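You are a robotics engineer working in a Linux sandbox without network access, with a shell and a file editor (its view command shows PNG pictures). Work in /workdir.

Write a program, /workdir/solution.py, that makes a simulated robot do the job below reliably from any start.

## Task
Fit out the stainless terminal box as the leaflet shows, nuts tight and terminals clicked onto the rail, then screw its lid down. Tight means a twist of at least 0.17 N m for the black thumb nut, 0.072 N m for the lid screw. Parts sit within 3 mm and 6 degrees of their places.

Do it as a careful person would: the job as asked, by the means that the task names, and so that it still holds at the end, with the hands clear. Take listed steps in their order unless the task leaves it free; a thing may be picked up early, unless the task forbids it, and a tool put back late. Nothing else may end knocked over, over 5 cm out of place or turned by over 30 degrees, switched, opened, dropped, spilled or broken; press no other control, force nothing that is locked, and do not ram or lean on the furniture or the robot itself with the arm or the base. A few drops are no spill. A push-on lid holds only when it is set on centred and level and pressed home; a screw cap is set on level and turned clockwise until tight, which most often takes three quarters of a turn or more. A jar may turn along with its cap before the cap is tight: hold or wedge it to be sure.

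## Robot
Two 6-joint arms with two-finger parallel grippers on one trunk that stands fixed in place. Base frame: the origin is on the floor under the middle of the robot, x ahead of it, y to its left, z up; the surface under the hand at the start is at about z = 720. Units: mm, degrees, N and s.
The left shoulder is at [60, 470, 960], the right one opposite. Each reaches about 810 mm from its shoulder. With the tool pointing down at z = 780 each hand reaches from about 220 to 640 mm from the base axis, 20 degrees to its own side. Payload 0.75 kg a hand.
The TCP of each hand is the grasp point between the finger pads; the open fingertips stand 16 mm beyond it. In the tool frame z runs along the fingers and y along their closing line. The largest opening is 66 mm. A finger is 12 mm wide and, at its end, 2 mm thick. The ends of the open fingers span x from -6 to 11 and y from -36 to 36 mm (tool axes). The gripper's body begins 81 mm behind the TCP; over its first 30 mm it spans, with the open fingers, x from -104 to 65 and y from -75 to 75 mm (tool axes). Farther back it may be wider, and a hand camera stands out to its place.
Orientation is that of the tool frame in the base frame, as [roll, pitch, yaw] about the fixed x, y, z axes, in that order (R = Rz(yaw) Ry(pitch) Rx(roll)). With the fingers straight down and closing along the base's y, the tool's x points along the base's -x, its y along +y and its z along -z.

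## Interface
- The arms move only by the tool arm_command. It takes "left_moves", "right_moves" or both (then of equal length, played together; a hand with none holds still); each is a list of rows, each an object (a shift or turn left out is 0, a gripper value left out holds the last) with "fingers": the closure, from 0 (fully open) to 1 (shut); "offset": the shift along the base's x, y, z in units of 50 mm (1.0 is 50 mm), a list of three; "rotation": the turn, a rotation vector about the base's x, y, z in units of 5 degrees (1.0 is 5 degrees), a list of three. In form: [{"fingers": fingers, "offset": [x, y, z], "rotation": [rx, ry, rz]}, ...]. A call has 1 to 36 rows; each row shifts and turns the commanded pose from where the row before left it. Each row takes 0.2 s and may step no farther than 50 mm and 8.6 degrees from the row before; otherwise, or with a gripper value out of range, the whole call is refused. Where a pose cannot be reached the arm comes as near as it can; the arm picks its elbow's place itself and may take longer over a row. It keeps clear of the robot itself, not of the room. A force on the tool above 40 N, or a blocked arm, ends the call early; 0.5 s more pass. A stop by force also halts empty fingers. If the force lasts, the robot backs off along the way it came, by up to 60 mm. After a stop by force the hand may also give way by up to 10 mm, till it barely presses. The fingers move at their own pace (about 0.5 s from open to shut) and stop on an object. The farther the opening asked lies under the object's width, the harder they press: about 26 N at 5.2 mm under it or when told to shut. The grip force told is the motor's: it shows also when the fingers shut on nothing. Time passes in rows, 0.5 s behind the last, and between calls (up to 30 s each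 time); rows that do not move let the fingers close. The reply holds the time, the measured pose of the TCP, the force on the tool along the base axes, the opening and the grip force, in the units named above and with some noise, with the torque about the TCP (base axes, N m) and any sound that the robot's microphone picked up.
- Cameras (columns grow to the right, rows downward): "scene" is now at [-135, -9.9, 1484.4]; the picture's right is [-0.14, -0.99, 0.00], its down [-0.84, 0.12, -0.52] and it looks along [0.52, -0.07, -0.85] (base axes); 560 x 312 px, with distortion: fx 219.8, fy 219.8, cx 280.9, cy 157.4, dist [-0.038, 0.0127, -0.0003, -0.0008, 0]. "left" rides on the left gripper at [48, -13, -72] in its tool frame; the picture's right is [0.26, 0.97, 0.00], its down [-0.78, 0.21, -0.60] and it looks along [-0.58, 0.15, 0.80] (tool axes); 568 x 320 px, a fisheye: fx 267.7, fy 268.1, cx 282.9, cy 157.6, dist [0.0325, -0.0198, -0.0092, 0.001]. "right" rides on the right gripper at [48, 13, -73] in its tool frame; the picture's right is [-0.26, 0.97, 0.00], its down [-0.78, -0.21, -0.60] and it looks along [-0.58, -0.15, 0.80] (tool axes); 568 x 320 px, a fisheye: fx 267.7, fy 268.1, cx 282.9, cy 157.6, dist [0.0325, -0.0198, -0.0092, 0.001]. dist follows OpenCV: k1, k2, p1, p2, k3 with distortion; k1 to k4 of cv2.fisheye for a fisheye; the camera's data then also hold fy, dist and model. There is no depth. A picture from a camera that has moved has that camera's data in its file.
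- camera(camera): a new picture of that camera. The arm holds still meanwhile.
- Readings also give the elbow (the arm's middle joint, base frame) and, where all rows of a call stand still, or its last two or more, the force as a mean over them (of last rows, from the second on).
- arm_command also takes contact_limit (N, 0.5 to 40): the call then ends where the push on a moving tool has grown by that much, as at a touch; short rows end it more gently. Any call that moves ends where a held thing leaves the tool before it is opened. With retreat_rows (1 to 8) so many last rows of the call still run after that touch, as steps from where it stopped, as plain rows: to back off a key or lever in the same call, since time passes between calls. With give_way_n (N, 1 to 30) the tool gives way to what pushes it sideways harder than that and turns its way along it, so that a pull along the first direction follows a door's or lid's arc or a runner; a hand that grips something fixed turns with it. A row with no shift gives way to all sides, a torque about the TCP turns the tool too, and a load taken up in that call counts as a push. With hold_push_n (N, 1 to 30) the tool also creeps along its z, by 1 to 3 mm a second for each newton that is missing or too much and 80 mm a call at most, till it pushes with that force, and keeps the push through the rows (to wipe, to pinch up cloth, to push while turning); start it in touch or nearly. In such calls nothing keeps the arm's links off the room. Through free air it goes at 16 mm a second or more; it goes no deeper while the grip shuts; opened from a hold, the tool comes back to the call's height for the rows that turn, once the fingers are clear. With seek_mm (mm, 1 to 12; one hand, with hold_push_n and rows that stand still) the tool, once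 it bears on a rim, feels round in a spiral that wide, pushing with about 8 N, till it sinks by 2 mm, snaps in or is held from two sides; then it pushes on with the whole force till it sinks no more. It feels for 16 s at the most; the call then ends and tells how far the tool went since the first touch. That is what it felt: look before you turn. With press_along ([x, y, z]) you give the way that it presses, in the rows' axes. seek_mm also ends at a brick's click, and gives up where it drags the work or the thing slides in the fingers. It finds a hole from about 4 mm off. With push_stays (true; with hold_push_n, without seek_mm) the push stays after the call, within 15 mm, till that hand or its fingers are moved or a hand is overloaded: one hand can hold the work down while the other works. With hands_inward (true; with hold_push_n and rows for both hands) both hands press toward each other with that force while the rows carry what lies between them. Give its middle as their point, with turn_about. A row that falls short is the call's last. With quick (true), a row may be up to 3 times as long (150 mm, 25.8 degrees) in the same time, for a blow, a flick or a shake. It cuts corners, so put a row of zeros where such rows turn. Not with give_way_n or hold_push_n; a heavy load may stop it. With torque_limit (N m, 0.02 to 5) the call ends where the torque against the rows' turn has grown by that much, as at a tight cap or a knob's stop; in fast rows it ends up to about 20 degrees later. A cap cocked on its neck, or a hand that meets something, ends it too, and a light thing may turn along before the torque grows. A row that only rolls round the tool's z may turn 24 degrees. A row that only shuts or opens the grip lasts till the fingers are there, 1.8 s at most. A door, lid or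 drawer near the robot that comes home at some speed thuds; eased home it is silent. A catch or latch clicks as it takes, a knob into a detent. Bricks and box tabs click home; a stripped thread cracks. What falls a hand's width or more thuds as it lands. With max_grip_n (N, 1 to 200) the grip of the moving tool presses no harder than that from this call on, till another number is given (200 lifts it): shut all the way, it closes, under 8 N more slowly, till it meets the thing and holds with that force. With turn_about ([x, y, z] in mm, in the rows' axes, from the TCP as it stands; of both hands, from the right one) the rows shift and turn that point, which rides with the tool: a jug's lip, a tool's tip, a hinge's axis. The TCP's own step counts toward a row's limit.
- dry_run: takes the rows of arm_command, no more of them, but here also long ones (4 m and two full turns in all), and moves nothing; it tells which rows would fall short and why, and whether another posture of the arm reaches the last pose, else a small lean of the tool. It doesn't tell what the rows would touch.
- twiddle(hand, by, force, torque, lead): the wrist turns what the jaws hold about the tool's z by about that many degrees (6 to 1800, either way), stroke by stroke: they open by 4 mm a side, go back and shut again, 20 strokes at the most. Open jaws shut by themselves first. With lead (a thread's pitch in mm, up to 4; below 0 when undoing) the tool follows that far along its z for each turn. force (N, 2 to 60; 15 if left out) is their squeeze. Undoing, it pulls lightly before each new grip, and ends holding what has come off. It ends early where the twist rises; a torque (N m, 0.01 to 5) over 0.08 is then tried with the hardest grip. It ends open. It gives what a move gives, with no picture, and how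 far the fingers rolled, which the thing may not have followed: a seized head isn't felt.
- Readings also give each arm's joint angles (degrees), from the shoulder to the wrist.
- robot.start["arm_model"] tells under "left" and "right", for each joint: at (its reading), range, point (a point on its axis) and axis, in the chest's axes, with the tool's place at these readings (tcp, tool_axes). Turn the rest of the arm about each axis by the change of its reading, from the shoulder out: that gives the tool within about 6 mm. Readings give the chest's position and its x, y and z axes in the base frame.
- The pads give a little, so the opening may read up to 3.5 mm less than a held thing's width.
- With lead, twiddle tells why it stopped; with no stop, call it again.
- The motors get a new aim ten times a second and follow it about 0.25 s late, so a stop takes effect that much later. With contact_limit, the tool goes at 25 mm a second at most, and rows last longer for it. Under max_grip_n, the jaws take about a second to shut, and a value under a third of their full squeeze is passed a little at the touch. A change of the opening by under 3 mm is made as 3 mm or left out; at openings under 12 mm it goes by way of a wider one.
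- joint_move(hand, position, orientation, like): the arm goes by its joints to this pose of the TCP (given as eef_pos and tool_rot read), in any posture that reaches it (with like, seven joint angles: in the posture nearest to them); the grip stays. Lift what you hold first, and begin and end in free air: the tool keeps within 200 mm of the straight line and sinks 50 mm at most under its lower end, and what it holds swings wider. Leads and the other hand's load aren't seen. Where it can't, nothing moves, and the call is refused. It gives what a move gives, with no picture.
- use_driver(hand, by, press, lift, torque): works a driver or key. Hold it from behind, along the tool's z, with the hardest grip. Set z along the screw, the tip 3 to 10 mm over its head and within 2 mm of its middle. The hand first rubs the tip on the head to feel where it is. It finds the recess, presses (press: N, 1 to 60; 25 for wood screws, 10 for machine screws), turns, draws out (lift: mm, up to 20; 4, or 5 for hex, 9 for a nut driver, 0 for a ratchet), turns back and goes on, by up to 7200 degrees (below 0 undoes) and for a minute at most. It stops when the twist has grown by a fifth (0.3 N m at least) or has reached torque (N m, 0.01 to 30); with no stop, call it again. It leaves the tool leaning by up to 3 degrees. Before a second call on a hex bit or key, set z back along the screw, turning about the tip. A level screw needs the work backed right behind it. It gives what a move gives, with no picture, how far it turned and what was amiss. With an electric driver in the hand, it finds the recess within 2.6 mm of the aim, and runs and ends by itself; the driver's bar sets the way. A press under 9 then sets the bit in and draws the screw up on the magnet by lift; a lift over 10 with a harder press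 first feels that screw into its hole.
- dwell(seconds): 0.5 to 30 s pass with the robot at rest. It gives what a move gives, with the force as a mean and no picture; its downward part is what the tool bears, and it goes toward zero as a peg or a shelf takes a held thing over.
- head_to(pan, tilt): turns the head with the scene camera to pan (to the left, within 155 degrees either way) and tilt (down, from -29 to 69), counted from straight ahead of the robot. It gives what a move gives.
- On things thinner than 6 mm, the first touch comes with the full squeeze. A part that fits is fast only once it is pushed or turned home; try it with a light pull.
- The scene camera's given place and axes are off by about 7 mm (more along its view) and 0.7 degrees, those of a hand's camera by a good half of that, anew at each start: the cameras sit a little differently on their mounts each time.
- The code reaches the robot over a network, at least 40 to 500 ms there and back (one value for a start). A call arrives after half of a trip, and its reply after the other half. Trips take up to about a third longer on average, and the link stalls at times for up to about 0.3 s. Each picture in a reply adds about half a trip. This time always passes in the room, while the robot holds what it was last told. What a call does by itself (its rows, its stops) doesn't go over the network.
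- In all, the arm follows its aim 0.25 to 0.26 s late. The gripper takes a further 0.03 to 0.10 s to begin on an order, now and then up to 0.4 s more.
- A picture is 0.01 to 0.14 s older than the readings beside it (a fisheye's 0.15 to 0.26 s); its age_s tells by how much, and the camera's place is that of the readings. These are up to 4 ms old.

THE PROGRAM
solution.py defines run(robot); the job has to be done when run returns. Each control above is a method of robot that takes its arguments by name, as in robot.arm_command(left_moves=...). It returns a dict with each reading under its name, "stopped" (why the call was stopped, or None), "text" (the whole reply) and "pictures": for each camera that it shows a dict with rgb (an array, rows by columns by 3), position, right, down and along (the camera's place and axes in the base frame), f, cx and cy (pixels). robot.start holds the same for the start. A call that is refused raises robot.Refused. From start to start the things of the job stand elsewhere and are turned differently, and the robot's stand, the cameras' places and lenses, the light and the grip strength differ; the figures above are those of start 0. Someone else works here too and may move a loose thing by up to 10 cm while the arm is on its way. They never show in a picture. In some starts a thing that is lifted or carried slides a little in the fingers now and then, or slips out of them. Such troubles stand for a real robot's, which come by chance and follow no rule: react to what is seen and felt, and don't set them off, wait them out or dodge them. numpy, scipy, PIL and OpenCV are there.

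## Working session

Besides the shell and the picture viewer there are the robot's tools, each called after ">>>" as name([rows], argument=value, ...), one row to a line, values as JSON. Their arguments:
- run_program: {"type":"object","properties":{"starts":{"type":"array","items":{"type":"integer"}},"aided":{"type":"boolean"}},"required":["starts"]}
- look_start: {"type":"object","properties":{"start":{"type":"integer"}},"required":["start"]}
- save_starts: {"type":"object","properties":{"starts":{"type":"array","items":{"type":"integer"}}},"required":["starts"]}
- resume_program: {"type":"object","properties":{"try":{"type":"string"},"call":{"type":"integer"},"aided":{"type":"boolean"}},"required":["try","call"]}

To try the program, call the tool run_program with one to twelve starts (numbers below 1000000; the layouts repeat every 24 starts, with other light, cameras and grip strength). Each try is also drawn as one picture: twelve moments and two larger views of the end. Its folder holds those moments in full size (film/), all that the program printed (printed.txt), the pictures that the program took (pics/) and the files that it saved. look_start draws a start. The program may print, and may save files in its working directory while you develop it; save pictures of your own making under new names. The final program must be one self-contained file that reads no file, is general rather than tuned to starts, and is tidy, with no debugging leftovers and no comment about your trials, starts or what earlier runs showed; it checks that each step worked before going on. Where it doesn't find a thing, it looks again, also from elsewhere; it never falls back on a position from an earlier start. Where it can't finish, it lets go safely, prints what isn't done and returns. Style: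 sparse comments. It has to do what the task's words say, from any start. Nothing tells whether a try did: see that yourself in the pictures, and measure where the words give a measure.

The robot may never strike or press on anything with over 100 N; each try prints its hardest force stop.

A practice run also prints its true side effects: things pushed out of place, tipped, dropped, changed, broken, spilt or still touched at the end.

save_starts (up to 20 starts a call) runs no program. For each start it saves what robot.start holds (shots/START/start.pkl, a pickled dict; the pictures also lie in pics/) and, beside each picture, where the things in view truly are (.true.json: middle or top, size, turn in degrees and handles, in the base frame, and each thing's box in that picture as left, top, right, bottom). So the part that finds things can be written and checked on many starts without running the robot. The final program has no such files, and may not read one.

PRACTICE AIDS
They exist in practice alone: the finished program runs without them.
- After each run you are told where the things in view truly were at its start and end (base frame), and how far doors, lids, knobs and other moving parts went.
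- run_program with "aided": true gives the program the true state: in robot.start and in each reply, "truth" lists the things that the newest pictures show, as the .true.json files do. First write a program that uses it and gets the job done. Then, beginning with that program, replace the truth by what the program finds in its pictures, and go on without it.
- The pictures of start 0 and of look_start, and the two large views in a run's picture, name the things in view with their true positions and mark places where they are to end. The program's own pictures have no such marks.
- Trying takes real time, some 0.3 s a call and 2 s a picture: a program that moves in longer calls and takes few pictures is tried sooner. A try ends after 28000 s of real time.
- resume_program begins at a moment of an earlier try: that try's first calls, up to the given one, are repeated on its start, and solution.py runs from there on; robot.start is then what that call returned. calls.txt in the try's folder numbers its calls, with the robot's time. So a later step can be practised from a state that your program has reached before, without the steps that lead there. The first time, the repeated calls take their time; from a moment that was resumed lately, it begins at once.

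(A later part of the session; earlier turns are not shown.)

```bash
cd /workdir && cat src/c_parts.py src/e_arm.py | cut -c1-260; cat harness.py exp8.py
```

```text
# ---------------------------------------------------------------- the parts, each in its own frame

SIGNS = (-1, 1)
HALF_TURN = [np.eye(4), spin(z=180)]
ANY_TURN = [spin(z=a) for a in range(0, 360, 15)]


class Grasp:
    """A tool pose in a part's frame; a final one will do for fitting, a skew one is approached in another pose."""

    def __init__(self, tool, width, cost, final, approach=None, opening=None):
        self.tool, self.width, self.cost, self.final = tool, width, cost, final
        self.square, self.approach = approach is None, tool if approach is None else approach
        self.opening = opening or min(65, width + 11)


def grip(point, axis, width, cost=0.0, depths=(0,), final=True, leans=range(0, 360, 10), aside=0.0):
    """Grasps that shut along one axis of a part, the tips at or past a point, with any lean about that axis."""
    y = np.asarray(axis, float)
    z = -EZ if abs(y[2]) < 0.5 else -EX
    return [Grasp(pose(point + along * d, np.c_[np.cross(side * y, along), side * y, along]) @ inv(pose(TIP + aside * EX)),
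                  width, cost + 0.25 * (max(depths) - d), final)
            for along in (turn(y * lean) @ z for lean in leans) for side in SIGNS for d in depths]


def low_grip(x, y, floor, width, cost=0.0):
    """Grasps from above, across y, whose lower corner comes down to a level at (x, y)."""
    grasps = grip((x, y, 0), EY, width, cost, leans=range(-55, 60, 5))
    for g in grasps:
        slope = g.tool[2, 0]
        g.tool[:] = g.tool @ shift(x=np.sign(slope) * np.interp(abs(slope), (0.2, 0.5, 0.7), (0, 3.8, 5.5)))
        g.tool[2, 3] += floor + 5 * abs(slope) - apply(g.tool, TIP)[2]
    return grasps


class Kind:
    def __init__(self, name, model, rests=((0, 0, 0),), twins=HALF_TURN[:1], grips=(), mass=0.01, spot=None, margin=0, clarity=1.0):
        self.name, self.model, self.twins, self.mass = name, model, twins, mass
        self.spot, self.margin, self.clarity = spot, margin, clarity
        self.rests = [self.resting(turn(r)) for r in rests]
        self.grasps = sum(grips, [])

    def resting(self, R):
        middle = R @ self.model.middle
        return pose((-middle[0], -middle[1], -(self.model.corners @ R[2]).min()), R)

    def nearest_rest(self, T):
        """The pose into which the part settles on the table from about T."""
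        up = max(((rest @ twin)[2, :3] for rest in self.rests for twin in self.twins), key=lambda u: u @ T[2, :3])
        tilt = np.cross(T[:3, :3] @ up, EZ)
        R = turn(unit(tilt) * np.degrees(np.arccos(min(1, up @ T[2, :3])))) @ T[:3, :3]
        return shift(*apply(T, self.model.middle)[:2], TABLE) @ self.resting(R)


TIP = np.array([3.85, 0.0, 15.3])
BENCH = (-520, 600, -265, 290)
STUDS = [(-78, 0), (78, 0)]
LID_HOLES = [(-108, 63), (108, -63), (108, 63), (-108, -63)]
NOTCHES = (-45, 45)
BOX_TOP, POST_TOP, STUD_TOP, NOTCH_FLOOR = 73.5, 9.0, 30.0, 39.4
PLATE_TOP, RAIL_FLOOR, RAIL_TOP, LID_SEAT, LID_THICKNESS = 12.0, 13.5, 27.0, 66.0, 10.5
ROW = ["green", "grey", "grey", "grey", "blue", "blue", "red", "green", "white"]
ROW_PITCH = 13.0


def box_model():
    solids = [block(-120, 120, -75, 75, 0, 2), block(-120, 120, 73.5, 75, 0, BOX_TOP),
              block(-120, 120, -75, -73.5, 0, NOTCH_FLOOR), block(-30, 30, -75, -73.5, NOTCH_FLOOR, BOX_TOP)]
    for a in SIGNS:
        solids += [block(a * 120, a * 118.5, -75, 75, 0, BOX_TOP), block(a * 60, a * 120, -75, -73.5, NOTCH_FLOOR, BOX_TOP),
                   cylinder(a * 78, 0, 3, POST_TOP, STUD_TOP, n=8), cylinder(a * 78, 0, 4.8, 2, POST_TOP, n=8)]
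        for b in SIGNS:
            solids += [block(a * 99.3, a * 116.7, b * 54.3, b * 71.7, 60, BOX_TOP),
                       block(a * 121, a * 132.5, b * 45.4, b * 87.5, 0, 13.2), block(a * 90.4, a * 121, b * 76, b * 87.5, 0, 13.2)]
    return Model(solids, [decal(circle(x, y, 2.5, 12), BOX_TOP) for x, y in LID_HOLES], 3)


def rail_model():
    solids = [block(-92, 92, -11.6, 11.6, 0, 1.5), block(-62, -59, -17.2, 17.2, 15, 34)]
    for a in SIGNS:
        solids += [block(-92, 92, a * 11.6, a * 13.1, 0, 13.5), block(-92, 92, a * 11.6, a * 17.5, 13.5, 15)]
    return Model(solids, [decal(circle(x, y, 3.5), 1.5) for x, y in STUDS], 3)


def leaflet_model():
    up, back = np.array([0.53, 0.848]), np.array([2.0, 0.0])
    cuts = np.linspace(0, 297, 9)
    return Model([prism([a * up, b * up, b * up + back, a * up + back], -210, 210, "xzy") for a, b in zip(cuts, cuts[1:])], step=12)


TRUNK_FRONT = 182
TRUNK = Model([block(-60, TRUNK_FRONT, -600, 600, 785, 835)] + [cylinder(60, 470 * a, 95, 835, 1000) for a in SIGNS], step=200)
BOX = Kind("box", box_model())
LEAFLET = Kind("leaflet", leaflet_model(), margin=10)
STRIP = Kind("screw strip", Model([block(-72, 72, -12, 12, 0, 12.5), Solid(block(-92, 92, -11, 11, 0, 7).points)], step=4))
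STAND = Kind("driver stand", Model([block(-16, 16, -16, 16, 6, 78), block(-25, 25, -17, 17, 0, 6), Solid(cylinder(0, 0, 5, 78, 108, n=8).points),
                                    Solid(cylinder(0, 0, 17, 108, 228, n=8).points)], step=4), margin=5)
PLATE = Kind(
    "mounting plate",
    Model([block(-94, 94, -50, 50, 0, 3), block(-35, 35, 33.7, 45.9, 3, 20)],
          [decal(circle(x, y, 3.5), 3) for x, y in STUDS] + [decal(rect(-58.8, 58.8, -40, -28), 3)], 3),
    grips=[grip((x, 39.8, 9), EY, 12, abs(x) / 10, leans=range(-45, 50, 5)) for x in (-20, 0, 20)],
    mass=0.15, spot=((0, -34, 3), 0), clarity=0.85)
RAIL = Kind(
    "rail", rail_model(),
    grips=[grip((x, 0, 8), EY, 35, abs(x) / 10, leans=range(-50, 55, 5)) for x in (-20, 0, 20)]
    + [grip((-60.5, 0, 18), EX, 3, 4, final=False, leans=range(-50, 55, 5))],
    mass=0.06, spot=((-60.5, 0, 29), 2), clarity=0.85)
LID = Kind(
    "lid",
    Model([block(-124, 124, -79, 79, 0, 10.5), block(-23, 23, -7.5, 7.5, 16, 35.6)],
          [decal(circle(x, y, 2.7), 10.5) for x, y in LID_HOLES] + [decal(rect(a * 35, a * 95.5, -52.2, 52.2), 10.5) for a in SIGNS], 4),
    twins=HALF_TURN, mass=0.3, clarity=0.85,
    grips=[grip((0, 0, 21), EY, 15, leans=range(-50, 55, 5)), grip((0, 0, 22), EX, 46, 1, leans=range(-50, 55, 5))])
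TERMINAL = Kind(
    "terminal",
    Model([prism([(-24, 5), (24, 5), (24, 25), (16, 33), (-16, 33), (-24, 25)], -6, 6, "yzx")]
          + [block(-6, 6, a * 24, a * 18.1, 0, 5) for a in SIGNS], step=1.5),
    rests=[(0, 90, 0), (0, 0, 0), (0, 180, 0), (90, 0, 0)], twins=HALF_TURN,
    grips=[grip((0, 0, 14), EY, 48, depths=(0, 2.5)),
           grip((0, 0, 19), EZ, 28, 1, (2.5,), False), grip((0, 0, 19), EX, 12, 1, (3,), False, range(0, 360, 30))])
NUT = Kind(
    "thumb nut", Model([cylinder(0, 0, 12, 16, 28, n=24), cylinder(0, 0, 7, 0, 16)], [decal(circle(0, 0, 3.2), 28)], 1.5),
    rests=[(0, 0, 0), (0, 90, 0), (0, 180, 0)], twins=ANY_TURN,
    grips=[grip((0, 0, 22), EY, 24, depths=(3,)), grip((0, 0, 24), EY, 24, 8)])
ENTRY = Kind(
    "cable entry",
    Model([block(-19, 19, -9, 0, 0, 23.6), block(-14.5, 14.5, 0, 4, 0, 33.6), block(-19, 19, 4, 13, 0, 33.6),
           cylinder(0, 12, 8, -14, -9, "xzy", n=12)], step=1.5),
    rests=[(0, 0, 0), (-90, 0, 0), (0, 90, 0), (0, 180, 0)],
    grips=[grip((0, -0.5, 14), EY, 27, depths=(2,)),
           grip((0, 6, 16), EX, 38, 1, (2,), False)])
SCREW = Kind(
    "lid screw", Model([cylinder(0, 0, 4, 0, 4, n=12), cylinder(0, 0, 2, -17.5, 0, n=8)], step=1),
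    rests=[(0, 83.5, 0)], twins=ANY_TURN, mass=0.002, clarity=0.7,
    grips=[grip((0, 0, 2), EY, 8, depths=(d,), leans=range(0, 360, 5), aside=a) for a, d in ((-2.4, 2.8), (0, 3.3), (2.4, 2.8))])
SCREW_HEAD = Model(SCREW.model.solids[:1])


def hoe(half, offsets, slants):
    """Stances of a long part that is slanted to pull along x with its end, and what each costs."""
    return [(shift(x=-5) @ spin(z=yaw) @ shift(-8 / np.tan(np.radians(slant)), y) @ spin(y=-slant) @ shift(x=half) @ twin, 5 * abs(y / offsets[-1]) + abs(yaw) / 10)
            for y in offsets for yaw in (-24, -12, 0, 12, 24) for slant in slants for twin in HALF_TURN]


STEEP = [a * lean for a in SIGNS for lean in range(25, 60, 5)]
BROOMS = {TERMINAL: (TERMINAL.grasps + grip((0, 14, 19), EZ, 28, 0, (2,), False) + grip((0, 17, 15), EX, 12, 0, (2,), False),
                     [(shift(x=-11) @ twin @ TERMINAL.rests[3], 0) for twin in HALF_TURN]),
          PLATE: (sum((grip((x, 39.8, 9), EY, 12, abs(x) / 10, leans=STEEP) for x in (-25, 0, 25)), []), hoe(94, np.linspace(-42, 42, 9), (22, 32, 42))),
          RAIL: (sum((grip((x, 0, 8), EY, 35, abs(x) / 20, leans=STEEP) for x in (-70, -40, 40, 70)), []), hoe(92, (-6, -3, 0, 3, 6), (30, 40, 50, 60)))}
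NUT_TURNING = low_grip(0, 0, 22, 24) + low_grip(3, 0, 24, 24, 2) + low_grip(-3, 0, 24, 24, 2)
SCREW_TURNING = low_grip(0, 0, 0.8, 8)


# ---------------------------------------------------------------- one arm

class Trouble(Exception):
    """A step did not go as it should."""


def finger_solids():
    tip = [(-1.2, 0, 15.3), (8.9, 0, 15.3), (8.9, 1, 15.3), (-1.2, 1, 15.3)]
    waist = [(-17.2, 4.3, -30), (17.7, 4.3, -30), (17.7, 22, -30), (-12, 22, -30)]
    root = [(-24.5, 7, -55), (-22, 30, -56), (21, 8, -75), (23, 29, -78), (-22, 9.5, -76), (-22, 30, -76)]
    knuckle = [(17.5 + 9 * np.cos(a), y, -48.7 + 9 * np.sin(a)) for a in np.radians([-60, -20, 20, 60, 100]) for y in (4.5, 30)]
    flank = 0.45 * np.array(tip[2]) + 0.55 * np.array(waist[2])
    return [(np.array(tip + waist + [flank]), [(0, 1), (0, 4), (2, 8)]), (np.array(waist + root + knuckle), [])]


@lru_cache(maxsize=8)
def finger_model(width):
    return Model([Solid((P + (0, width / 2, 0)) * (1, side, 1), edges) for P, edges in finger_solids() for side in SIGNS], step=1)


def camera_pose(picture):
    u, _, v = np.linalg.svd(np.c_[picture["right"], picture["down"], picture["along"]])
    return pose(picture["position"], u @ v)


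class Joints(Frame):
    """The chain of joints; its errors are the offsets of their readings."""

    def __init__(self, belief, base):
        super().__init__(belief, base, doubt=spread(1.5, 0.6, 0.6, 3, 2.5, 3))
        self.q, self.offset = np.zeros(6), np.zeros(6)

    def set(self, q):
        self.q, self.local = q, forward(q + self.offset)

    def correct(self, step):
        self.offset = self.offset + step
        self.set(self.q)

    def freedom(self):
        return joint_jacobian(self.q + self.offset)


class Arm:
    """Drives soft joints with friction: a joint stays put until its aim has left a band round it."""

    SAG = np.array([0, 0.135, 0.14, 0.7, 0.42, 0])
    BAND = np.array([0.2, 0.65, 0.42, 0.15, 0.14, 0.3])
    STIFFNESS = np.array([1.3, 3.6, 3.8, 1.0, 1.75, 0.45])
    JITTER = np.array([0.08, 0.2, 0.3, 0.12, 0.12, 0.2])
    SLACK = spread(0.3, 0.07)

    def __init__(self, robot, belief, world, side):
        self.robot, self.side = robot, side
        start, left = robot.start, side == "left"
        model = start["arm_model"][side]
        chest = np.array(start["chest position"])
        self.shoulder = chest + model["point"][1]
        self.signs = np.array([-1, 1, 1, -1, 1, -1]) if left else np.ones(6)
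        self.home = np.array([35 if left else -35, -25, 105, 0, 85, 0.0])
        picture = start["pictures"][side]
        self.nominal_mount = inv(pose(chest + model["tcp"], np.transpose(model["tool_axes"]))) @ camera_pose(picture)
        self.base = Frame(belief, world, pose(self.shoulder), spread(2.5, 0.35))
        self.joints = Joints(belief, self.base)
        self.tool = Frame(belief, self.joints, doubt=self.SLACK)
        self.camera = Frame(belief, self.tool, self.nominal_mount, spread(2.7, 0.45))
        self.held, self.grasp, self.load, self.holding_width, self.sightings = None, None, 0.0, 0.0, 0
        self.lag = np.c_[np.zeros(6), self.BAND]
        self.lag_doubt = np.array([np.diag([0.15, 0.3 * b]) ** 2 for b in self.BAND])
        self.read(start)
        self.aim = self.q + self.sag(self.q)
        self.opening, self.anchored, self.sounds = 66.0, False, ""

    @property
    def q(self):
        return self.joints.q

    def pose(self):
        return self.tool.pose()

    def poses(self, q):
        return self.base.pose() @ forward(q + self.joints.offset) @ self.tool.local

    def solve(self, T):
        return backward(inv(self.base.pose()) @ T @ inv(self.tool.local)) - self.joints.offset

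    def read(self, reply):
        side = self.side
        R = Rotation.from_euler("xyz", reply[side + "_tool_rot"], degrees=True).as_matrix()
        q = np.delete(reply[side + "_joint angles"], 2) * self.signs
        self.moved(refine(q, pose(reply[side + "_eef_pos"] - self.shoulder, R), (0.04, 0.03)))
        self.reply, self.width = reply, reply[side + "_gripper_width"]

    def moved(self, q):
        """The part of the tool's error that no offset explains changes with the posture."""
        keep = np.exp(-np.abs(q - self.q).max() / 40)
        P, slot = self.tool.belief.P, self.tool.slot
        P[slot] *= keep
        P[:, slot] *= keep
        self.tool.loosen((1 - keep ** 2) * self.SLACK)
        self.tool.local = nudge(np.eye(4), keep * gap(self.tool.local, np.eye(4)))
        self.joints.set(q)

    def picture(self):
        picture = self.robot.camera(camera=self.side)["pictures"][self.side]
        self.moved(refine(self.q, shift(*-self.shoulder) @ camera_pose(picture) @ inv(self.nominal_mount), (0.04, 0.01)))
        return picture

    def torques(self, q, force, point):
        """Joint torques (N m) with which the tool puts out a force at a point of its own frame."""
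        T, axes, points = chain(q)
        return np.cross(axes, apply(T, point) - points) @ force / 1000

    def sag(self, q):
        T, axes, points = chain(q)
        masses = [(1, 0.8, 0.3 * points[1] + 0.7 * points[2]), (2, 0.74, 0.45 * points[2] + 0.55 * points[3]),
                  (4, 0.3, apply(T, (0, 0, -150))), (5, 0.6, apply(T, (-24, 0, -100)))]
        weight = sum(m * np.cross(axes, c - points)[:, 2] * (np.arange(6) <= j) for j, m, c in masses) * 9.81e-3
        return self.SAG * weight + self.lag[:, 0] + self.torques(q, 9.81 * self.load * EZ, TIP) / self.STIFFNESS

    def rows(self, aims, openings):
        rows, last = [], self.aim
        for aim, opening in zip(aims, openings):
            for n in range(1, 60):
                T = forward(np.linspace(last, aim, n + 1))
                steps = np.array([gap(b, a) for a, b in zip(T, T[1:])])
                if (np.linalg.norm(steps.reshape(-1, 2, 3), axis=2) < (49, 8.4)).all():
                    break
            fingers = float(np.clip(1 - opening / 66, 0, 1))
            rows += [{"offset": (d[:3] / 50).tolist(), "rotation": (d[3:] / 5).tolist(), "fingers": fingers} for d in steps]
            last = aim
        return rows

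    def send(self, aims, openings, **options):
        aims = np.array(aims)
        if not np.isfinite(aims).all():
            raise Trouble("a pose is out of reach")
        aims = np.clip(aims, (-174, -103, CRANK + 6, -174, -104, -174), (174, 69.9, 177, 174, 125, 174))
        rows, self.opening = self.rows(aims, openings), openings[-1]
< truncated lines 296-307 >
... push; jaws = (n, opening) works the fingers after n postures."""
        start = at = self.q
        aims, way = [self.aim], np.zeros(6)
        for q, force in zip(path, np.broadcast_to(0 if push is None else push, (len(path), 3))):
            way = np.sign(q - at) * ((np.abs(q - at) > 0.06) | (way * (q - at) > 0))
            at = np.where(way, q, at)
            extra = self.torques(at, force, TIP) / self.STIFFNESS
            aims.append(at + self.sag(at) + extra + np.where(way, way, np.clip(extra / self.BAND, -1, 1)) * self.lag[:, 1])
        n, opening = jaws or (0, self.opening)
        aims = aims[1:n + 1] + aims[n if jaws else 1:] + aims[-1:] * rest
        self.send(aims, [self.opening] * n + [opening] * (len(aims) - n), **options)
        self.lag_doubt[:, 0, 0] += min(0.14, 0.015 + 0.003 * np.abs(self.q - start).max()) ** 2
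        if learn and self.anchored:
            self.learn(way * (way * (self.q - start) > 0.04), way)

    def learn(self, went, way):
        """Sag and friction of each joint, from how far it came to rest behind its aim in free air."""
        behind = self.aim - self.q - self.sag(self.q)
        if (np.abs(behind) > self.lag[:, 1] + 1.8).any():
            self.anchored = False
            return
        for j in range(6):
            h = np.array([1.0, way[j] or np.sign(behind[j])])
            miss = behind[j] - h[1] * self.lag[j, 1]
            if went[j] or miss * h[1] > 0:
                P = self.lag_doubt[j]
                gain = P @ h / (h @ P @ h + self.JITTER[j] ** 2)
                self.lag[j] += gain * np.clip(miss, -0.8, 0.8)
                self.lag_doubt[j] = P - np.outer(gain, h @ P) + np.diag([0, 0.01 ** 2])
        self.lag = np.c_[np.clip(self.lag[:, 0], -1, 1), np.clip(self.lag[:, 1], 0.5 * self.BAND, 1.7 * self.BAND)]

    def anchor(self):
        """In free air, makes the robot's commanded pose the one that is reckoned with here."""
        aim = self.q + self.sag(self.q)
        T = forward(aim)
        try:
            self.read(self.robot.joint_move(hand=self.side, position=(T[:3, 3] + self.shoulder).tolist(), like=list(self.reply[self.side + "_joint angles"]),
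                                            orientation=Rotation.from_matrix(T[:3, :3]).as_euler("xyz", degrees=True).tolist()))
        except self.robot.Refused:
            return
        self.aim, self.anchored = aim, True

    def straight(self, T, step=14.0):
        """Joint path along a straight line, eased at both ends."""
        here = self.pose()
        d = gap(T, here)
        n = int(max(np.linalg.norm(d[:3]) / step, np.linalg.norm(d[3:]) / 6)) + 1
        n += n > 1
        return self.solve(np.array([nudge(here, d * f) for f in (1 - np.cos(np.arange(1, n + 1) * np.pi / n)) / 2]))

    def line(self, T, step=14.0, **options):
        self.follow(self.straight(T, step), **options)

    def miss(self, T, point, tolerance):
        return gap(T @ pose(point), self.pose() @ pose(point)) / tolerance

    def toward(self, T, point, tolerance):
        """A posture at about T that leaves the coarser joints alone where it can."""
        miss, choices = self.miss(T, point, tolerance), []
        J = lever(self.pose()[:3, :3] @ point) @ both(self.base.pose()[:3, :3]) @ self.joints.freedom() / tolerance[:, None]
        for free in ([3, 4, 5], [0, 3, 4, 5], [1, 3, 4, 5], [0, 1, 3, 4, 5], [0, 2, 3, 4, 5], list(range(6))):
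            A, step = J[:, free], np.zeros(6)
            step[free] = np.linalg.solve(A.T @ A + 0.05 * np.eye(len(free)), A.T @ miss)
            choices.append((np.sum((miss - J @ step) ** 2) + np.sum((0.6 * A * self.JITTER[free]) ** 2), step))
        return self.q + min(choices, key=lambda c: c[0])[1]

    def settle(self, T, across=0.8, height=1.5, angle=1.5, point=TIP, tries=4, learn=True, push=None):
        """Corrects the pose by the readings, and tells whether it is within the tolerances."""
        tolerance = np.array([across, across, height, *np.broadcast_to(angle, 3)])
        urge = np.zeros(6)
        for _ in range(tries):
            if np.abs(self.miss(T, point, tolerance)).max() < 1:
                return True
            start = self.q
            step = self.toward(T, point, tolerance) - start
            urge *= urge * step > 0
            self.follow([start + step + urge], learn=learn, push=push)
            urge += 0.35 * self.BAND * np.sign(step) * (np.abs(step) > 0.06) * ((self.q - start) * step < 0.4 * step ** 2)
        return np.abs(self.miss(T, point, tolerance)).max() < 1

    def jaws(self, opening, **options):
        self.send([self.aim], [opening], **options)

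    def snapped(self):
        return "snap" in self.sounds or "click" in self.sounds
"""Development only: logging, overlays, saved states, watchdog."""
import os,sys,time,threading,pickle,io,traceback
import numpy as np, cv2
import job, dev
from job import *
T0=time.time(); LOG=None; R=None
def say(*a):
    LOG.write(f"{R.n} {R.t:.0f} "+' '.join(str(x) for x in a)+'\n'); LOG.flush()
def f1(v,n=1): return '['+' '.join(f'{x:.{n}f}' for x in np.ravel(v))+']'
class Spy:
    def __init__(s,robot,n=0): s.r=robot; s.start=robot.start; s.Refused=robot.Refused; s.n=n; s.t=0; s.rec=[]; s.pics=0; s.side=None
    def __getattr__(s,name):
        fn=getattr(s.r,name)
        def call(**k):
            if time.time()-T0>s.limit: raise SystemExit('time limit')
            s.n+=1
            try: o=fn(**k)
            except s.Refused as e: say('REFUSED',name,str(e)[:200]); raise
            s.t=o.get('time',s.t); s.pics+=name=='camera'
            if name=='camera' and o.get('truth'):
                tr=o['truth']['things'] if isinstance(o['truth'],dict) else o['truth']
                tr=[u for u in tr if u['foot_top_z'][0]>721 and 'driver' not in u['name']]
                if tr: say('  TRUE',' | '.join(f"{u['name'][-9:]} {f1(u['centre'],0)} y{u['yaw']:.0f} t{u['tilt']}" for u in tr))
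            if name!='camera':
                t=o.get('text','')
                extra=[l for l in t.split('\n') if l and not any(l.startswith(p) for p in ('time','left_','right_','chest','head','left joints','right joints')) and 'joints allow' not in l and 'stops so far' not in l]
                if extra or o.get('stopped'): say('  TEXT',name,o.get('stopped'),' / '.join(extra)[:400])
            return o
        return call
SHARED={id(v):k for k,v in vars(job).items() if isinstance(v,Kind)}
SHARED.update({id(v.model):k+'.model' for k,v in vars(job).items() if isinstance(v,Kind)})
def dumps(b):
    f=io.BytesIO(); p=pickle.Pickler(f); p.persistent_id=lambda o:'robot' if o is b.robot else 'none' if o is getattr(b,'view',0) else SHARED.get(id(o)); 
    for v in b.lenses.values():
        for k in ('grid','blind'): v.__dict__.pop(k,None)
        v.image=v.rgb=v.source=None
    p.dump(b); return f.getvalue()
def loads(data,robot):
    u=pickle.Unpickler(io.BytesIO(data)); u.persistent_load=lambda k:robot if k=='robot' else None if k=='none' else eval(k,vars(job)); return u.load()
def save(b,tag=''):
    open(f'state_{R.n}.pkl','wb').write(dumps(b)); say('STATE',R.n,tag)
def wrap_method(cls,name,after=None,before=None):
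    fn=getattr(cls,name)
    def w(self,*a,**k):
        if before: before(self,*a,**k)
        try: r=fn(self,*a,**k)
        except Trouble as e:
            if not getattr(e,'told',0): say('TROUBLE in',name,':',e); e.told=1
            raise
        if after: after(r,self,*a,**k)
        return r
    setattr(cls,name,w)
def lean(T): return f'{np.degrees(np.arcsin(T[2,0])):.0f}'
DUMPS=[0]
def install():
    study=Bench.study
    def st(b,view,first,find):
        t=time.process_time(); data=dumps(b); was={id(u) for u in b.known()}; dev.tracks()
        r=study(b,view,first,find)
        new=[f'+{u}{f1(u.middle(),0)}' for u in b.known() if id(u) not in was]+[f'-{u}' for u in b.things if id(u) in was and u.parent is None]
        h=view.arm.held
        say(f'  look {view.arm.side[0]} {time.process_time()-t:.1f}s',dev.tracks()[:200],*new,('inhand '+f1(gap(h.local,inv(view.arm.grasp.tool)))) if h else '')
        cv2.imwrite(f'ov/{R.n:04d}.jpg',dev.draw(view,b),[cv2.IMWRITE_JPEG_QUALITY,80])
        if (ALL or not all(r.get(u) for u in first) or any(x[0]=='-' for x in new)) and DUMPS[0]<(400 if ALL else 40):
            DUMPS[0]+=1; pickle.dump((data,view.arm.side,view.source,[b.things.index(u) for u in first],find),open(f'ov/{R.n:04d}.pkl','wb'))
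        return r
    Bench.study=st
    init=View.__init__
    def vi(s,picture,*a,**k): init(s,picture,*a,**k); s.source=picture if s.rgb is not None and not isinstance(s,dict) else None
    View.__init__=vi
    send=Arm.send
    def sd(a,aims,*x,**k):
        q0=a.q
        try: send(a,aims,*x,**k)
        finally: R.rec.append((R.n,a.side,q0,np.array(aims[-1]),a.q,a.sag(a.q),a.lag.copy(),a.reply[a.side+'_ft_force'],a.reply[a.side+'_torque'],a.width,a.opening,a.load,len(aims)))
    Arm.send=sd
    wrap_method(Arm,'line',lambda r,a,T,*x,**k:say('   line',f1(gap(a.pose(),T))))
    wrap_method(Arm,'settle',lambda r,a,T,*x,**k:say('   settle',r,f1(gap(a.pose(),T))))
    wrap_method(Arm,'jaws',lambda r,a,o,**k:say(f'   jaws {o:.1f} -> {a.width} {a.reply[a.side+"_grip_force"]}N'))
    wrap_method(Handler,'go',lambda r,b,a,q,*x,**k:say('  go',a.side[0],f1(q,0),f1(gap(a.pose(),a.poses(q)))))
    wrap_method(Handler,'pick',before=lambda b,t,m:say(f' PICK {t} {f1(t.middle(),0)} {m.arm.side} cost {m.cost:.1f} lean {lean(t.pose()@m.twin@m.grasp.approach)} w {m.grasp.width:.0f} final {m.final} square {m.grasp.square}'))
    wrap_method(Handler,'set_down',before=lambda b,a,p:say(f' SET {f1(p[:3,3],0)} lean {lean(p@a.grasp.tool)}'))
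    wrap_method(Job,'lower',lambda r,b,a,s,to,*x,**k:say(f'  lower to {to:.1f}: {r} h {b.height(a.held,s):.1f}',f1(gap(a.held.pose(),s.pose()@a.twin))))
    wrap_method(Job,'wiggle',lambda r,b,a,s,*x,**k:say(f'  wiggle {x}: h {b.height(a.held,s):.1f}',f1(gap(a.held.pose(),s.pose()@a.twin))))
    wrap_method(Handler,'agreement',lambda r,b,v,s:(say('  calib',v[0].arm.side,f1(r,2)),dev.tracks()))
    wrap_method(Handler,'peer',lambda r,b,p,*a:say(f' PEER {f1(p,0)} {r}'))
    wrap_method(Handler,'glance',lambda r,b,*a:say('  glance',dev.tracks()))
    wrap_method(Handler,'sweep',lambda r,b,t,l:say(f' SWEPT {t}',t.last_seen,t.parent is not None),lambda b,t,l:say(f' SWEEP {t}',f1(t.middle(),0)))
    wrap_method(Handler,'slide',lambda r,b,a,T,w,p:say(' SLID',f1(w,0),f1(gap(a.pose(),pose(w)@T))))
    wrap_method(Job,'free_screws',lambda r,b:say('DONE free_screws',*[f1(t.middle(),0) for t in b.screws if t.parent]),lambda b:say('STEP free_screws'))
    attempt=Job.attempt
    def at(b,step,tries=8):
        def guarded():
            try: step()
            except Trouble as e:
                if not getattr(e,'told',0): say('TROUBLE',e)
                raise
            except Exception: say('TROUBLE Error',traceback.format_exc()[-900:]); raise
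        return attempt(b,guarded,tries)
    Job.attempt=at
    for n in ('fetch','search','calibrate','locate','recover','lift_clear'): wrap_method(Handler,n)
    for n in ('insert',): wrap_method(Job,n)
    wrap_method(Job,'press',lambda r,b,a,f:say(f'  press {f}: {a.snapped()}'))
    wrap_method(Job,'check',lambda r,b,a,t,s:say(f'  CHECK {t}',f1(gap(t.within(s.frame),s.local))))
    for n in [n for n in vars(Job) if n.startswith(('fit_','start_','tighten_'))]:
        wrap_method(Job,n,lambda r,b,*a,n=n:(say('DONE',n,*a,'lags',*[f1(u.lag[:,0],2) for u in b.arms]),save(b)),lambda b,*a,n=n:say('STEP',n,*a))
    hs=job.held_screw
    def hs2(v,*a): r=hs(v,*a); say(f'  held_screw {r[1]:.1f}'); cv2.imwrite(f'ov/{R.n:04d}.jpg',np.ascontiguousarray(v.rgb[::-1,::-1,::-1])); return r
    job.held_screw=hs2
    rs=job.resemblance
    def rs2(*a): r=rs(*a); say(f'  RESEMBLE {r:.2f}'); return r
    job.resemblance=rs2
    wrap_method(Arm,'anchor',lambda r,a:say('   anchor',a.anchored))
    bs=job.best_stroke
    def bs2(*a): r=bs(*a); say(f' STROKE {r[1].side} cost {r[0]:.1f} span {r[3]-r[4]} gcost {r[2].cost} lean {lean(r[2].tool)}'); return r
    job.best_stroke=bs2
    stroke=Job.stroke
    def st2(b,arm,path,bear,twist):
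        n=len(R.rec); r=stroke(b,arm,path,bear,twist); u=[x for x in R.rec[n:] if x[10]==0][-1]; T=arm.poses(u[4])
        say(f'   stroke lim {twist:.2f} {r} tw {np.dot(u[8],T[:3,2]):.3f} Mz {u[8][2]:.3f} lag6 {(u[3]-u[4])[5]:.2f} w {u[9]} at {np.abs(path-u[4]).sum(1).argmin()}/{len(path)-1} low {corner(arm,T):.1f} back {corner(arm,arm.pose()):.1f}'); return r
    Job.stroke=st2
    wrap_method(Handler,'straddle',lambda r,b,a,s,g:say(f'  STRADDLE corner {corner(a,a.pose()):.1f} screw in tool',f1(gap(s.within(a.tool),inv(g.tool)))))
    wrap_method(Handler,'gauge',lambda r,b,a:say('  GAUGE',f1(gap(a.held.local,inv(a.grasp.tool))),f'insert lean {np.degrees(np.arcsin(a.grasp.tool[2,0])):.0f}'))
    wrap_method(Handler,'drag',lambda r,b,t:say(f' DRAGGED {t} to',f1(t.last_seen,0)),lambda b,t:say(f' DRAG {t}',f1(t.middle(),0)))
    wrap_method(Handler,'make_room',lambda r,b,t,*a:say(f' MAKE ROOM {t} {r}'))
    wrap_method(Job,'survey',lambda r,b:(say('missing',[str(u) for u in b.things if u.parent is None],dev.compare(b,dev.truth(START%24))),save(b,'surveyed')))
def corner(a,T): return apply(T,[(x,y*a.width/2,15.3) for x in (-1.2,8.9) for y in SIGNS])[:,2].min()-720
ALL=False
def main(robot,task,limit=1500,state=None,all_looks=False):
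    global LOG,R,ALL,START
    ALL=all_looks
    t=threading.Timer(limit+200,lambda:os._exit(3)); t.daemon=True; t.start()
    os.makedirs('ov',exist_ok=True); LOG=open('log.txt','w'); R=Spy(robot,int(state.split('_')[-1][:-4]) if state else 0); R.limit=limit
    install(); n=int(os.getcwd().split('start')[-1].split('_')[0]); b=None; START=n
    try:
        b=loads(open('/workdir/runs/'+state,'rb').read(),R) if state else Job(R)
        task(b,n)
    except BaseException as e:
        say(traceback.format_exc()[-1500:]); print('ENDED:',repr(e)[:200])
        if b: save(b,'at the end')
    finally:
        t.cancel(); pickle.dump(R.rec,open('rec.pkl','wb')); print(f'calls {R.n} pics {R.pics} robot {R.t:.0f}s real {time.time()-T0:.0f}s cpu {time.process_time():.0f}s')
from harness import *
import harness
def task(b,n):
    b.work(); say('WORK ENDED',sum(t.fitted for t in b.parts))
    if sum(t.fitted for t in b.screws)==4 and n%2==0:
        ter=b.terrain(b.lid); m=plan(ter,b.arms,b.lid,endings(ter,b.arms,LID,[b.lid.pose()])); arm=m.arm; T=b.lid.pose()@m.twin@m.grasp.tool
        arm.opening=m.grasp.opening; b.go(arm,b.hover(ter,arm,T,40)); b.look(arm,[b.box]); arm.line(T); arm.settle(T); arm.jaws(0); q=arm.q; z=arm.pose()[2,3]; out=[]
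        try:
            for F in (2,4,7,10): arm.follow([q],3,push=F*EZ); out.append(round(arm.pose()[2,3]-z,1))
            arm.follow([q],3,push=-3*EZ)
        except Trouble as e: out.append(str(e))
        say('PULL',arm.width,out); arm.jaws(m.grasp.opening); b.lift_clear(arm); b.park()
```

```bash
cd /workdir && ls runs | grep 021 | tr '\n' ' '; grep -h PULL runs/021_start*/log.txt; for s in 48 50 53 54 58 67 69; do echo == $s; grep -E "^[0-9]+ [0-9]+ DONE|WORK" runs/021_start$s/log.txt | awk '{printf "%s:%s ", substr($4,1,12), $2}'; echo; done; sed -n 44,92p src/h_plan.py | cut -c1-220
```

```text
021_start48 021_start50 021_start53 021_start54 021_start56 021_start58 021_start61 021_start63 021_start64 021_start67 021_start69 021_start70 1754 3613 PULL 0.0 [np.float64(5.3), np.float64(2.9), np.float64(3.3), np.float64(10.1)]
1561 3440 PULL 15.6 [np.float64(-0.0), np.float64(0.1), np.float64(0.2), np.float64(0.2)]
1609 3506 PULL 15.7 [np.float64(0.0), np.float64(-0.0), np.float64(-0.1), np.float64(-0.1)]
1583 3295 PULL 15.6 [np.float64(0.1), np.float64(0.2), np.float64(0.1), np.float64(0.2)]
== 48
free_screws:300 fit_plate:340 fit_rail:388 start_nut:420 tighten_nut:765 start_nut:813 tighten_nut:1019 fit_terminal:1098 fit_terminal:1179 fit_terminal:1296 fit_terminal:1464 fit_terminal:1565 fit_terminal:1663 fit_terminal:1739 fit_terminal:1838 fit_terminal:1946 fit_entry:1984 fit_entry:2274 fit_lid:2315 start_screw:2520 start_screw:2605 start_screw:2656 start_screw:2797 tighten_scre:2972 tighten_scre:3195 tighten_scre:3382 tighten_scre:3589 ENDED:3594 
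== 50
free_screws:294 fit_plate:365 fit_rail:440 start_nut:480 tighten_nut:760 start_nut:803 tighten_nut:1011 fit_terminal:1118 fit_terminal:1237 fit_terminal:1356 fit_terminal:1472 fit_terminal:1596 fit_terminal:1643 fit_terminal:1761 fit_terminal:1943 fit_terminal:2070 fit_entry:2113 fit_entry:2165 fit_lid:2214 start_screw:2264 start_screw:2311 start_screw:2442 start_screw:2565 tighten_scre:2857 tighten_scre:3035 tighten_scre:3198 tighten_scre:3416 ENDED:3421 
== 53
free_screws:166 fit_plate:197 fit_rail:242 start_nut:279 tighten_nut:578 start_nut:626 tighten_nut:1186 fit_terminal:1300 fit_terminal:1415 fit_terminal:1518 fit_terminal:1704 fit_terminal:1799 fit_terminal:1909 fit_terminal:1995 fit_terminal:2093 fit_terminal:2196 fit_entry:2247 fit_entry:2305 fit_lid:2348 start_screw:2445 start_screw:2496 start_screw:2565 start_screw:2656 tighten_scre:2850 tighten_scre:3030 tighten_scre:3282 tighten_scre:3454 ENDED:3458 
== 54
free_screws:253 fit_plate:295 fit_rail:375 start_nut:417 tighten_nut:728 start_nut:783 tighten_nut:1040 fit_terminal:1151 fit_terminal:1270 fit_terminal:1438 fit_terminal:1584 fit_terminal:1674 fit_terminal:1787 fit_terminal:1901 fit_terminal:2020 fit_terminal:2134 fit_entry:2190 fit_entry:2268 fit_lid:2313 start_screw:2413 start_screw:2508 start_screw:2667 start_screw:2748 tighten_scre:2926 tighten_scre:3132 tighten_scre:3283 tighten_scre:3484 ENDED:3488 
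== 58
free_screws:162 fit_plate:199 fit_rail:233 start_nut:284 tighten_nut:541 start_nut:582 tighten_nut:821 fit_terminal:912 fit_terminal:1096 fit_terminal:1212 fit_terminal:1331 fit_terminal:1405 fit_terminal:1476 fit_terminal:1576 fit_terminal:1656 fit_terminal:1802 fit_entry:1872 fit_entry:1939 fit_lid:1983 start_screw:2039 start_screw:2102 start_screw:2204 start_screw:2580 tighten_scre:2743 tighten_scre:2919 tighten_scre:3090 tighten_scre:3273 ENDED:3277 
== 67
free_screws:189 fit_plate:226 fit_rail:265 start_nut:338 tighten_nut:624 start_nut:665 tighten_nut:864 fit_terminal:1020 fit_terminal:1140 fit_terminal:1257 fit_terminal:1367 fit_terminal:1464 fit_terminal:1593 fit_terminal:1690 fit_terminal:1774 fit_terminal:1903 fit_entry:1948 fit_entry:1996 fit_lid:2038 start_screw:2154 start_screw:2301 start_screw:2539 start_screw:2599 tighten_scre:2773 tighten_scre:2970 tighten_scre:3165 tighten_scre:3371 ENDED:3375 
== 69
free_screws:228 fit_plate:336 fit_rail:408 start_nut:451 tighten_nut:812 start_nut:850 tighten_nut:1056 fit_terminal:1156 fit_terminal:1294 fit_terminal:1432 fit_terminal:1534 fit_terminal:1604 fit_terminal:1715 fit_terminal:1822 fit_terminal:1947 fit_terminal:2015 fit_entry:2096 fit_entry:2171 fit_lid:2214 start_screw:2332 start_screw:2426 start_screw:2557 start_screw:2665 tighten_scre:3009 tighten_scre:3171 tighten_scre:3321 tighten_scre:3501 ENDED:3506 
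    def __init__(self, things, box):
        self.box = box.pose()
        shapes = [(apply(t.pose(), s.points), t.kind.margin) for t in things for s in t.model.solids]
        self.maps = np.zeros((len(self.RADII), *self.SIZE), np.uint8)
        for P, margin in sorted(shapes + [(s.points, 0) for s in TRUNK.solids], key=lambda s: s[0][:, 2].max()):
            outline = cv2.convexHull((P[:, :2] - self.CORNER)[:, ::-1].round().astype(np.int32))
            top = int(np.clip(P[:, 2].max() - TABLE + 0.5, 0, 255))
            for heights, radius in zip(self.maps, self.RADII):
                cv2.fillConvexPoly(heights, outline, top)
                cv2.polylines(heights, [outline], True, top, 2 * (radius + margin))

    def above(self, P, level):
        cell = np.clip((P[..., :2] - self.CORNER + 0.5).astype(np.int32), 0, self.SIZE - 1)
        return P[..., 2] - TABLE - self.maps[level, cell[..., 0], cell[..., 1]]

    def clears(self, P):
        """Which points touch nothing; low ones may be a little way under the trunk."""
        return (self.above(P, 0) > -1) | (np.abs(P[..., 0] - TRUNK_FRONT + 10) < 15) & (P[..., 2] < TABLE + 24)

    def free(self, arm, q, opening, *margins):
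        """For each set of margins, which postures leave the hand and forearm that much room."""
        T = arm.poses(q).astype(np.float32)
        P = self.POINTS.astype(np.float32) @ np.swapaxes(T[:, :3, :3], 1, 2) + T[:, None, :3, 3]
        P += (np.reshape(opening, (-1, 1)) * self.SLIDE).astype(np.float32)[..., None] * T[:, None, :3, 1]
        joints = chain(q + arm.joints.offset)[2]
        forearm = apply(arm.base.pose(), np.linspace(joints[:, 2], joints[:, 3], 8, axis=1))
        clear = ((self.above(forearm, 4) > 45) & (self.above(forearm, 5) > 18)).all(1)
        return [clear & (self.above(P, np.take(levels, self.CLASS)) > np.take(heights, self.CLASS)).all(1) for levels, heights in margins]

    def passable(self, arm, path, margins):
        path = np.asarray(path)
        if not np.isfinite(path).all() or not self.free(arm, path, max(arm.width, arm.opening), margins)[0].all():
            return False
        if arm.held is None or margins is self.TIGHT:
            return True
        T = arm.poses(path) @ arm.held.local
        P = np.r_[arm.held.model.corners, arm.held.model.P[::4]]
        return (self.above(P @ np.swapaxes(T[:, :3, :3], 1, 2) + T[:, None, :3, 3], margins[0][1]) > margins[1][1] + 2).all()

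    def rate(self, arm, tools, opening, lean_cost=0.7, roll=0.2):
        """How awkward each tool pose is for the arm; inf where it cannot be taken."""
        shape, tools = tools.shape[:-2], tools.reshape(-1, 4, 4)
        cost = np.full(len(tools), np.inf)
        k = np.flatnonzero((np.abs(tools[:, 2, 1]) < roll) & (tools[:, 2, 2] < -0.5))
        q = arm.solve(tools[k])
        ok = within_range(q)
        k, q = k[ok], q[ok]
        tight, roomy = self.free(arm, q, np.broadcast_to(opening, shape).ravel()[k], self.TIGHT, self.ROOMY)
        lean = np.degrees(np.arccos(np.minimum(-tools[k, 2, 2], 1))) / 30
```

```bash
cd /workdir && grep -n -E "STEP|TROUBLE|press|TEXT|PICK|SET " runs/021_start56/log.txt | sed -n '/fit_terminal 0/,$p' | cut -c1-230 | head -70
```

```text
546:557 1460 STEP fit_terminal 0
547:557 1460  PICK green terminal [377 -353 726] right cost 13.8 lean 40 w 48 final False square True
558:564 1475  SET [294 70 720] lean -50
569:571 1489  PICK green terminal [295 71 736] left cost 1.4 lean 20 w 48 final True square True
594:596 1536   TEXT arm_command None heard: snap
595:597 1537   press (10, 14, 18, 23): True
602:600 1540 STEP fit_terminal 1
603:600 1540  PICK grey terminal [327 -459 726] right cost 17.1 lean 40 w 48 final False square True
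614:609 1564  SET [294 70 720] lean -50
625:617 1582  PICK grey terminal [295 73 736] left cost 4.5 lean 20 w 48 final True square True
653:653 1641   TEXT arm_command None heard: snap
654:654 1642   press (10, 14, 18, 23): True
661:657 1646 STEP fit_terminal 2
662:657 1646  PICK grey terminal [479 -332 726] right cost 20.5 lean 10 w 48 final False square True
673:668 1674  SET [304 -86 726] lean 10
684:676 1693  PICK grey terminal [306 -69 726] left cost 14.4 lean -50 w 48 final True square True
718:709 1750 TROUBLE in fit_terminal : the grey terminal does not click onto the rail
719:710 1752   TEXT arm_command stopped in row 5 (left hand): the force on the tool passed its limit at 40 N (the readings are from after the stop); the commanded pose is now the measured one stopped in row 5 (left hand): the forc
720:710 1752 TROUBLE in lift_clear : stopped in row 5 (left hand): the force on the tool passed its limit at 40 N (the readings are from after the stop); the commanded pose is now the measured one
721:711 1754   TEXT arm_command stopped in row 5 (left hand): the force on the tool passed its limit at 40 N (the readings are from after the stop); the commanded pose is now the measured one stopped in row 5 (left hand): the forc
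722:711 1754 TROUBLE in lift_clear : stopped in row 5 (left hand): the force on the tool passed its limit at 40 N (the readings are from after the stop); the commanded pose is now the measured one
723:712 1756   TEXT arm_command stopped in row 5 (left hand): the force on the tool passed its limit at 40 N (the readings are from after the stop); the commanded pose is now the measured one stopped in row 5 (left hand): the forc
724:712 1756 TROUBLE in lift_clear : stopped in row 5 (left hand): the force on the tool passed its limit at 40 N (the readings are from after the stop); the commanded pose is now the measured one
725:713 1757   TEXT arm_command stopped in row 5 (left hand): the force on the tool passed its limit at 40 N (the readings are from after the stop); the commanded pose is now the measured one heard: pop / stopped in row 5 (left ha
726:713 1757 TROUBLE in lift_clear : stopped in row 5 (left hand): the force on the tool passed its limit at 40 N (the readings are from after the stop); the commanded pose is now the measured one
729:716 1761  SET [364 180 720] lean 40
741:725 1773 STEP fit_terminal 2
742:725 1773  PICK grey terminal [362 195 737] left cost 5.1 lean 20 w 48 final True square True
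767:757 1825   TEXT arm_command None heard: snap
768:758 1826   press (10, 14, 18, 23): True
776:763 1833 STEP fit_terminal 3
777:763 1833  PICK grey terminal [343 -574 726] right cost 21.0 lean 10 w 48 final False square True
788:772 1851  SET [304 -86 726] lean 10
799:780 1868  PICK grey terminal [304 -69 726] left cost 14.4 lean -50 w 48 final True square True
833:817 1931   press (10, 14, 18, 23): False
834:817 1931 TROUBLE in fit_terminal : the grey terminal does not click onto the rail
835:818 1933   TEXT arm_command stopped in row 4 (left hand): the force on the tool passed its limit at 40 N (the readings are from after the stop); the commanded pose is now the measured one stopped in row 4 (left hand): the forc
836:818 1933 TROUBLE in lift_clear : stopped in row 4 (left hand): the force on the tool passed its limit at 40 N (the readings are from after the stop); the commanded pose is now the measured one
837:819 1934   TEXT arm_command stopped in row 5 (left hand): the force on the tool passed its limit at 40 N (the readings are from after the stop); the commanded pose is now the measured one heard: pop / stopped in row 5 (left ha
838:819 1934 TROUBLE in lift_clear : stopped in row 5 (left hand): the force on the tool passed its limit at 40 N (the readings are from after the stop); the commanded pose is now the measured one
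841:822 1938  SET [364 170 720] lean 40
854:833 1954 STEP fit_terminal 3
888:854 2025  PICK grey terminal [373 120 726] left cost 18.7 lean -0 w 48 final False square True
976:912 2209  PICK grey terminal [363 118 726] left cost 19.9 lean -0 w 48 final False square True
987:918 2230  PICK grey terminal [370 114 726] left cost 19.3 lean -0 w 48 final False square True
1003:927 2264 TROUBLE in drag : the grey terminal is out of reach
1004:927 2264 STEP fit_terminal 3
1007:927 2264 TROUBLE in drag : the grey terminal is out of reach
1008:927 2264 STEP fit_terminal 3
1011:927 2264 TROUBLE in drag : the grey terminal is out of reach
1012:927 2264 STEP fit_terminal 3
1015:927 2264 TROUBLE in drag : the grey terminal is out of reach
1016:927 2264 STEP fit_terminal 3
1019:927 2264 TROUBLE in drag : the grey terminal is out of reach
```

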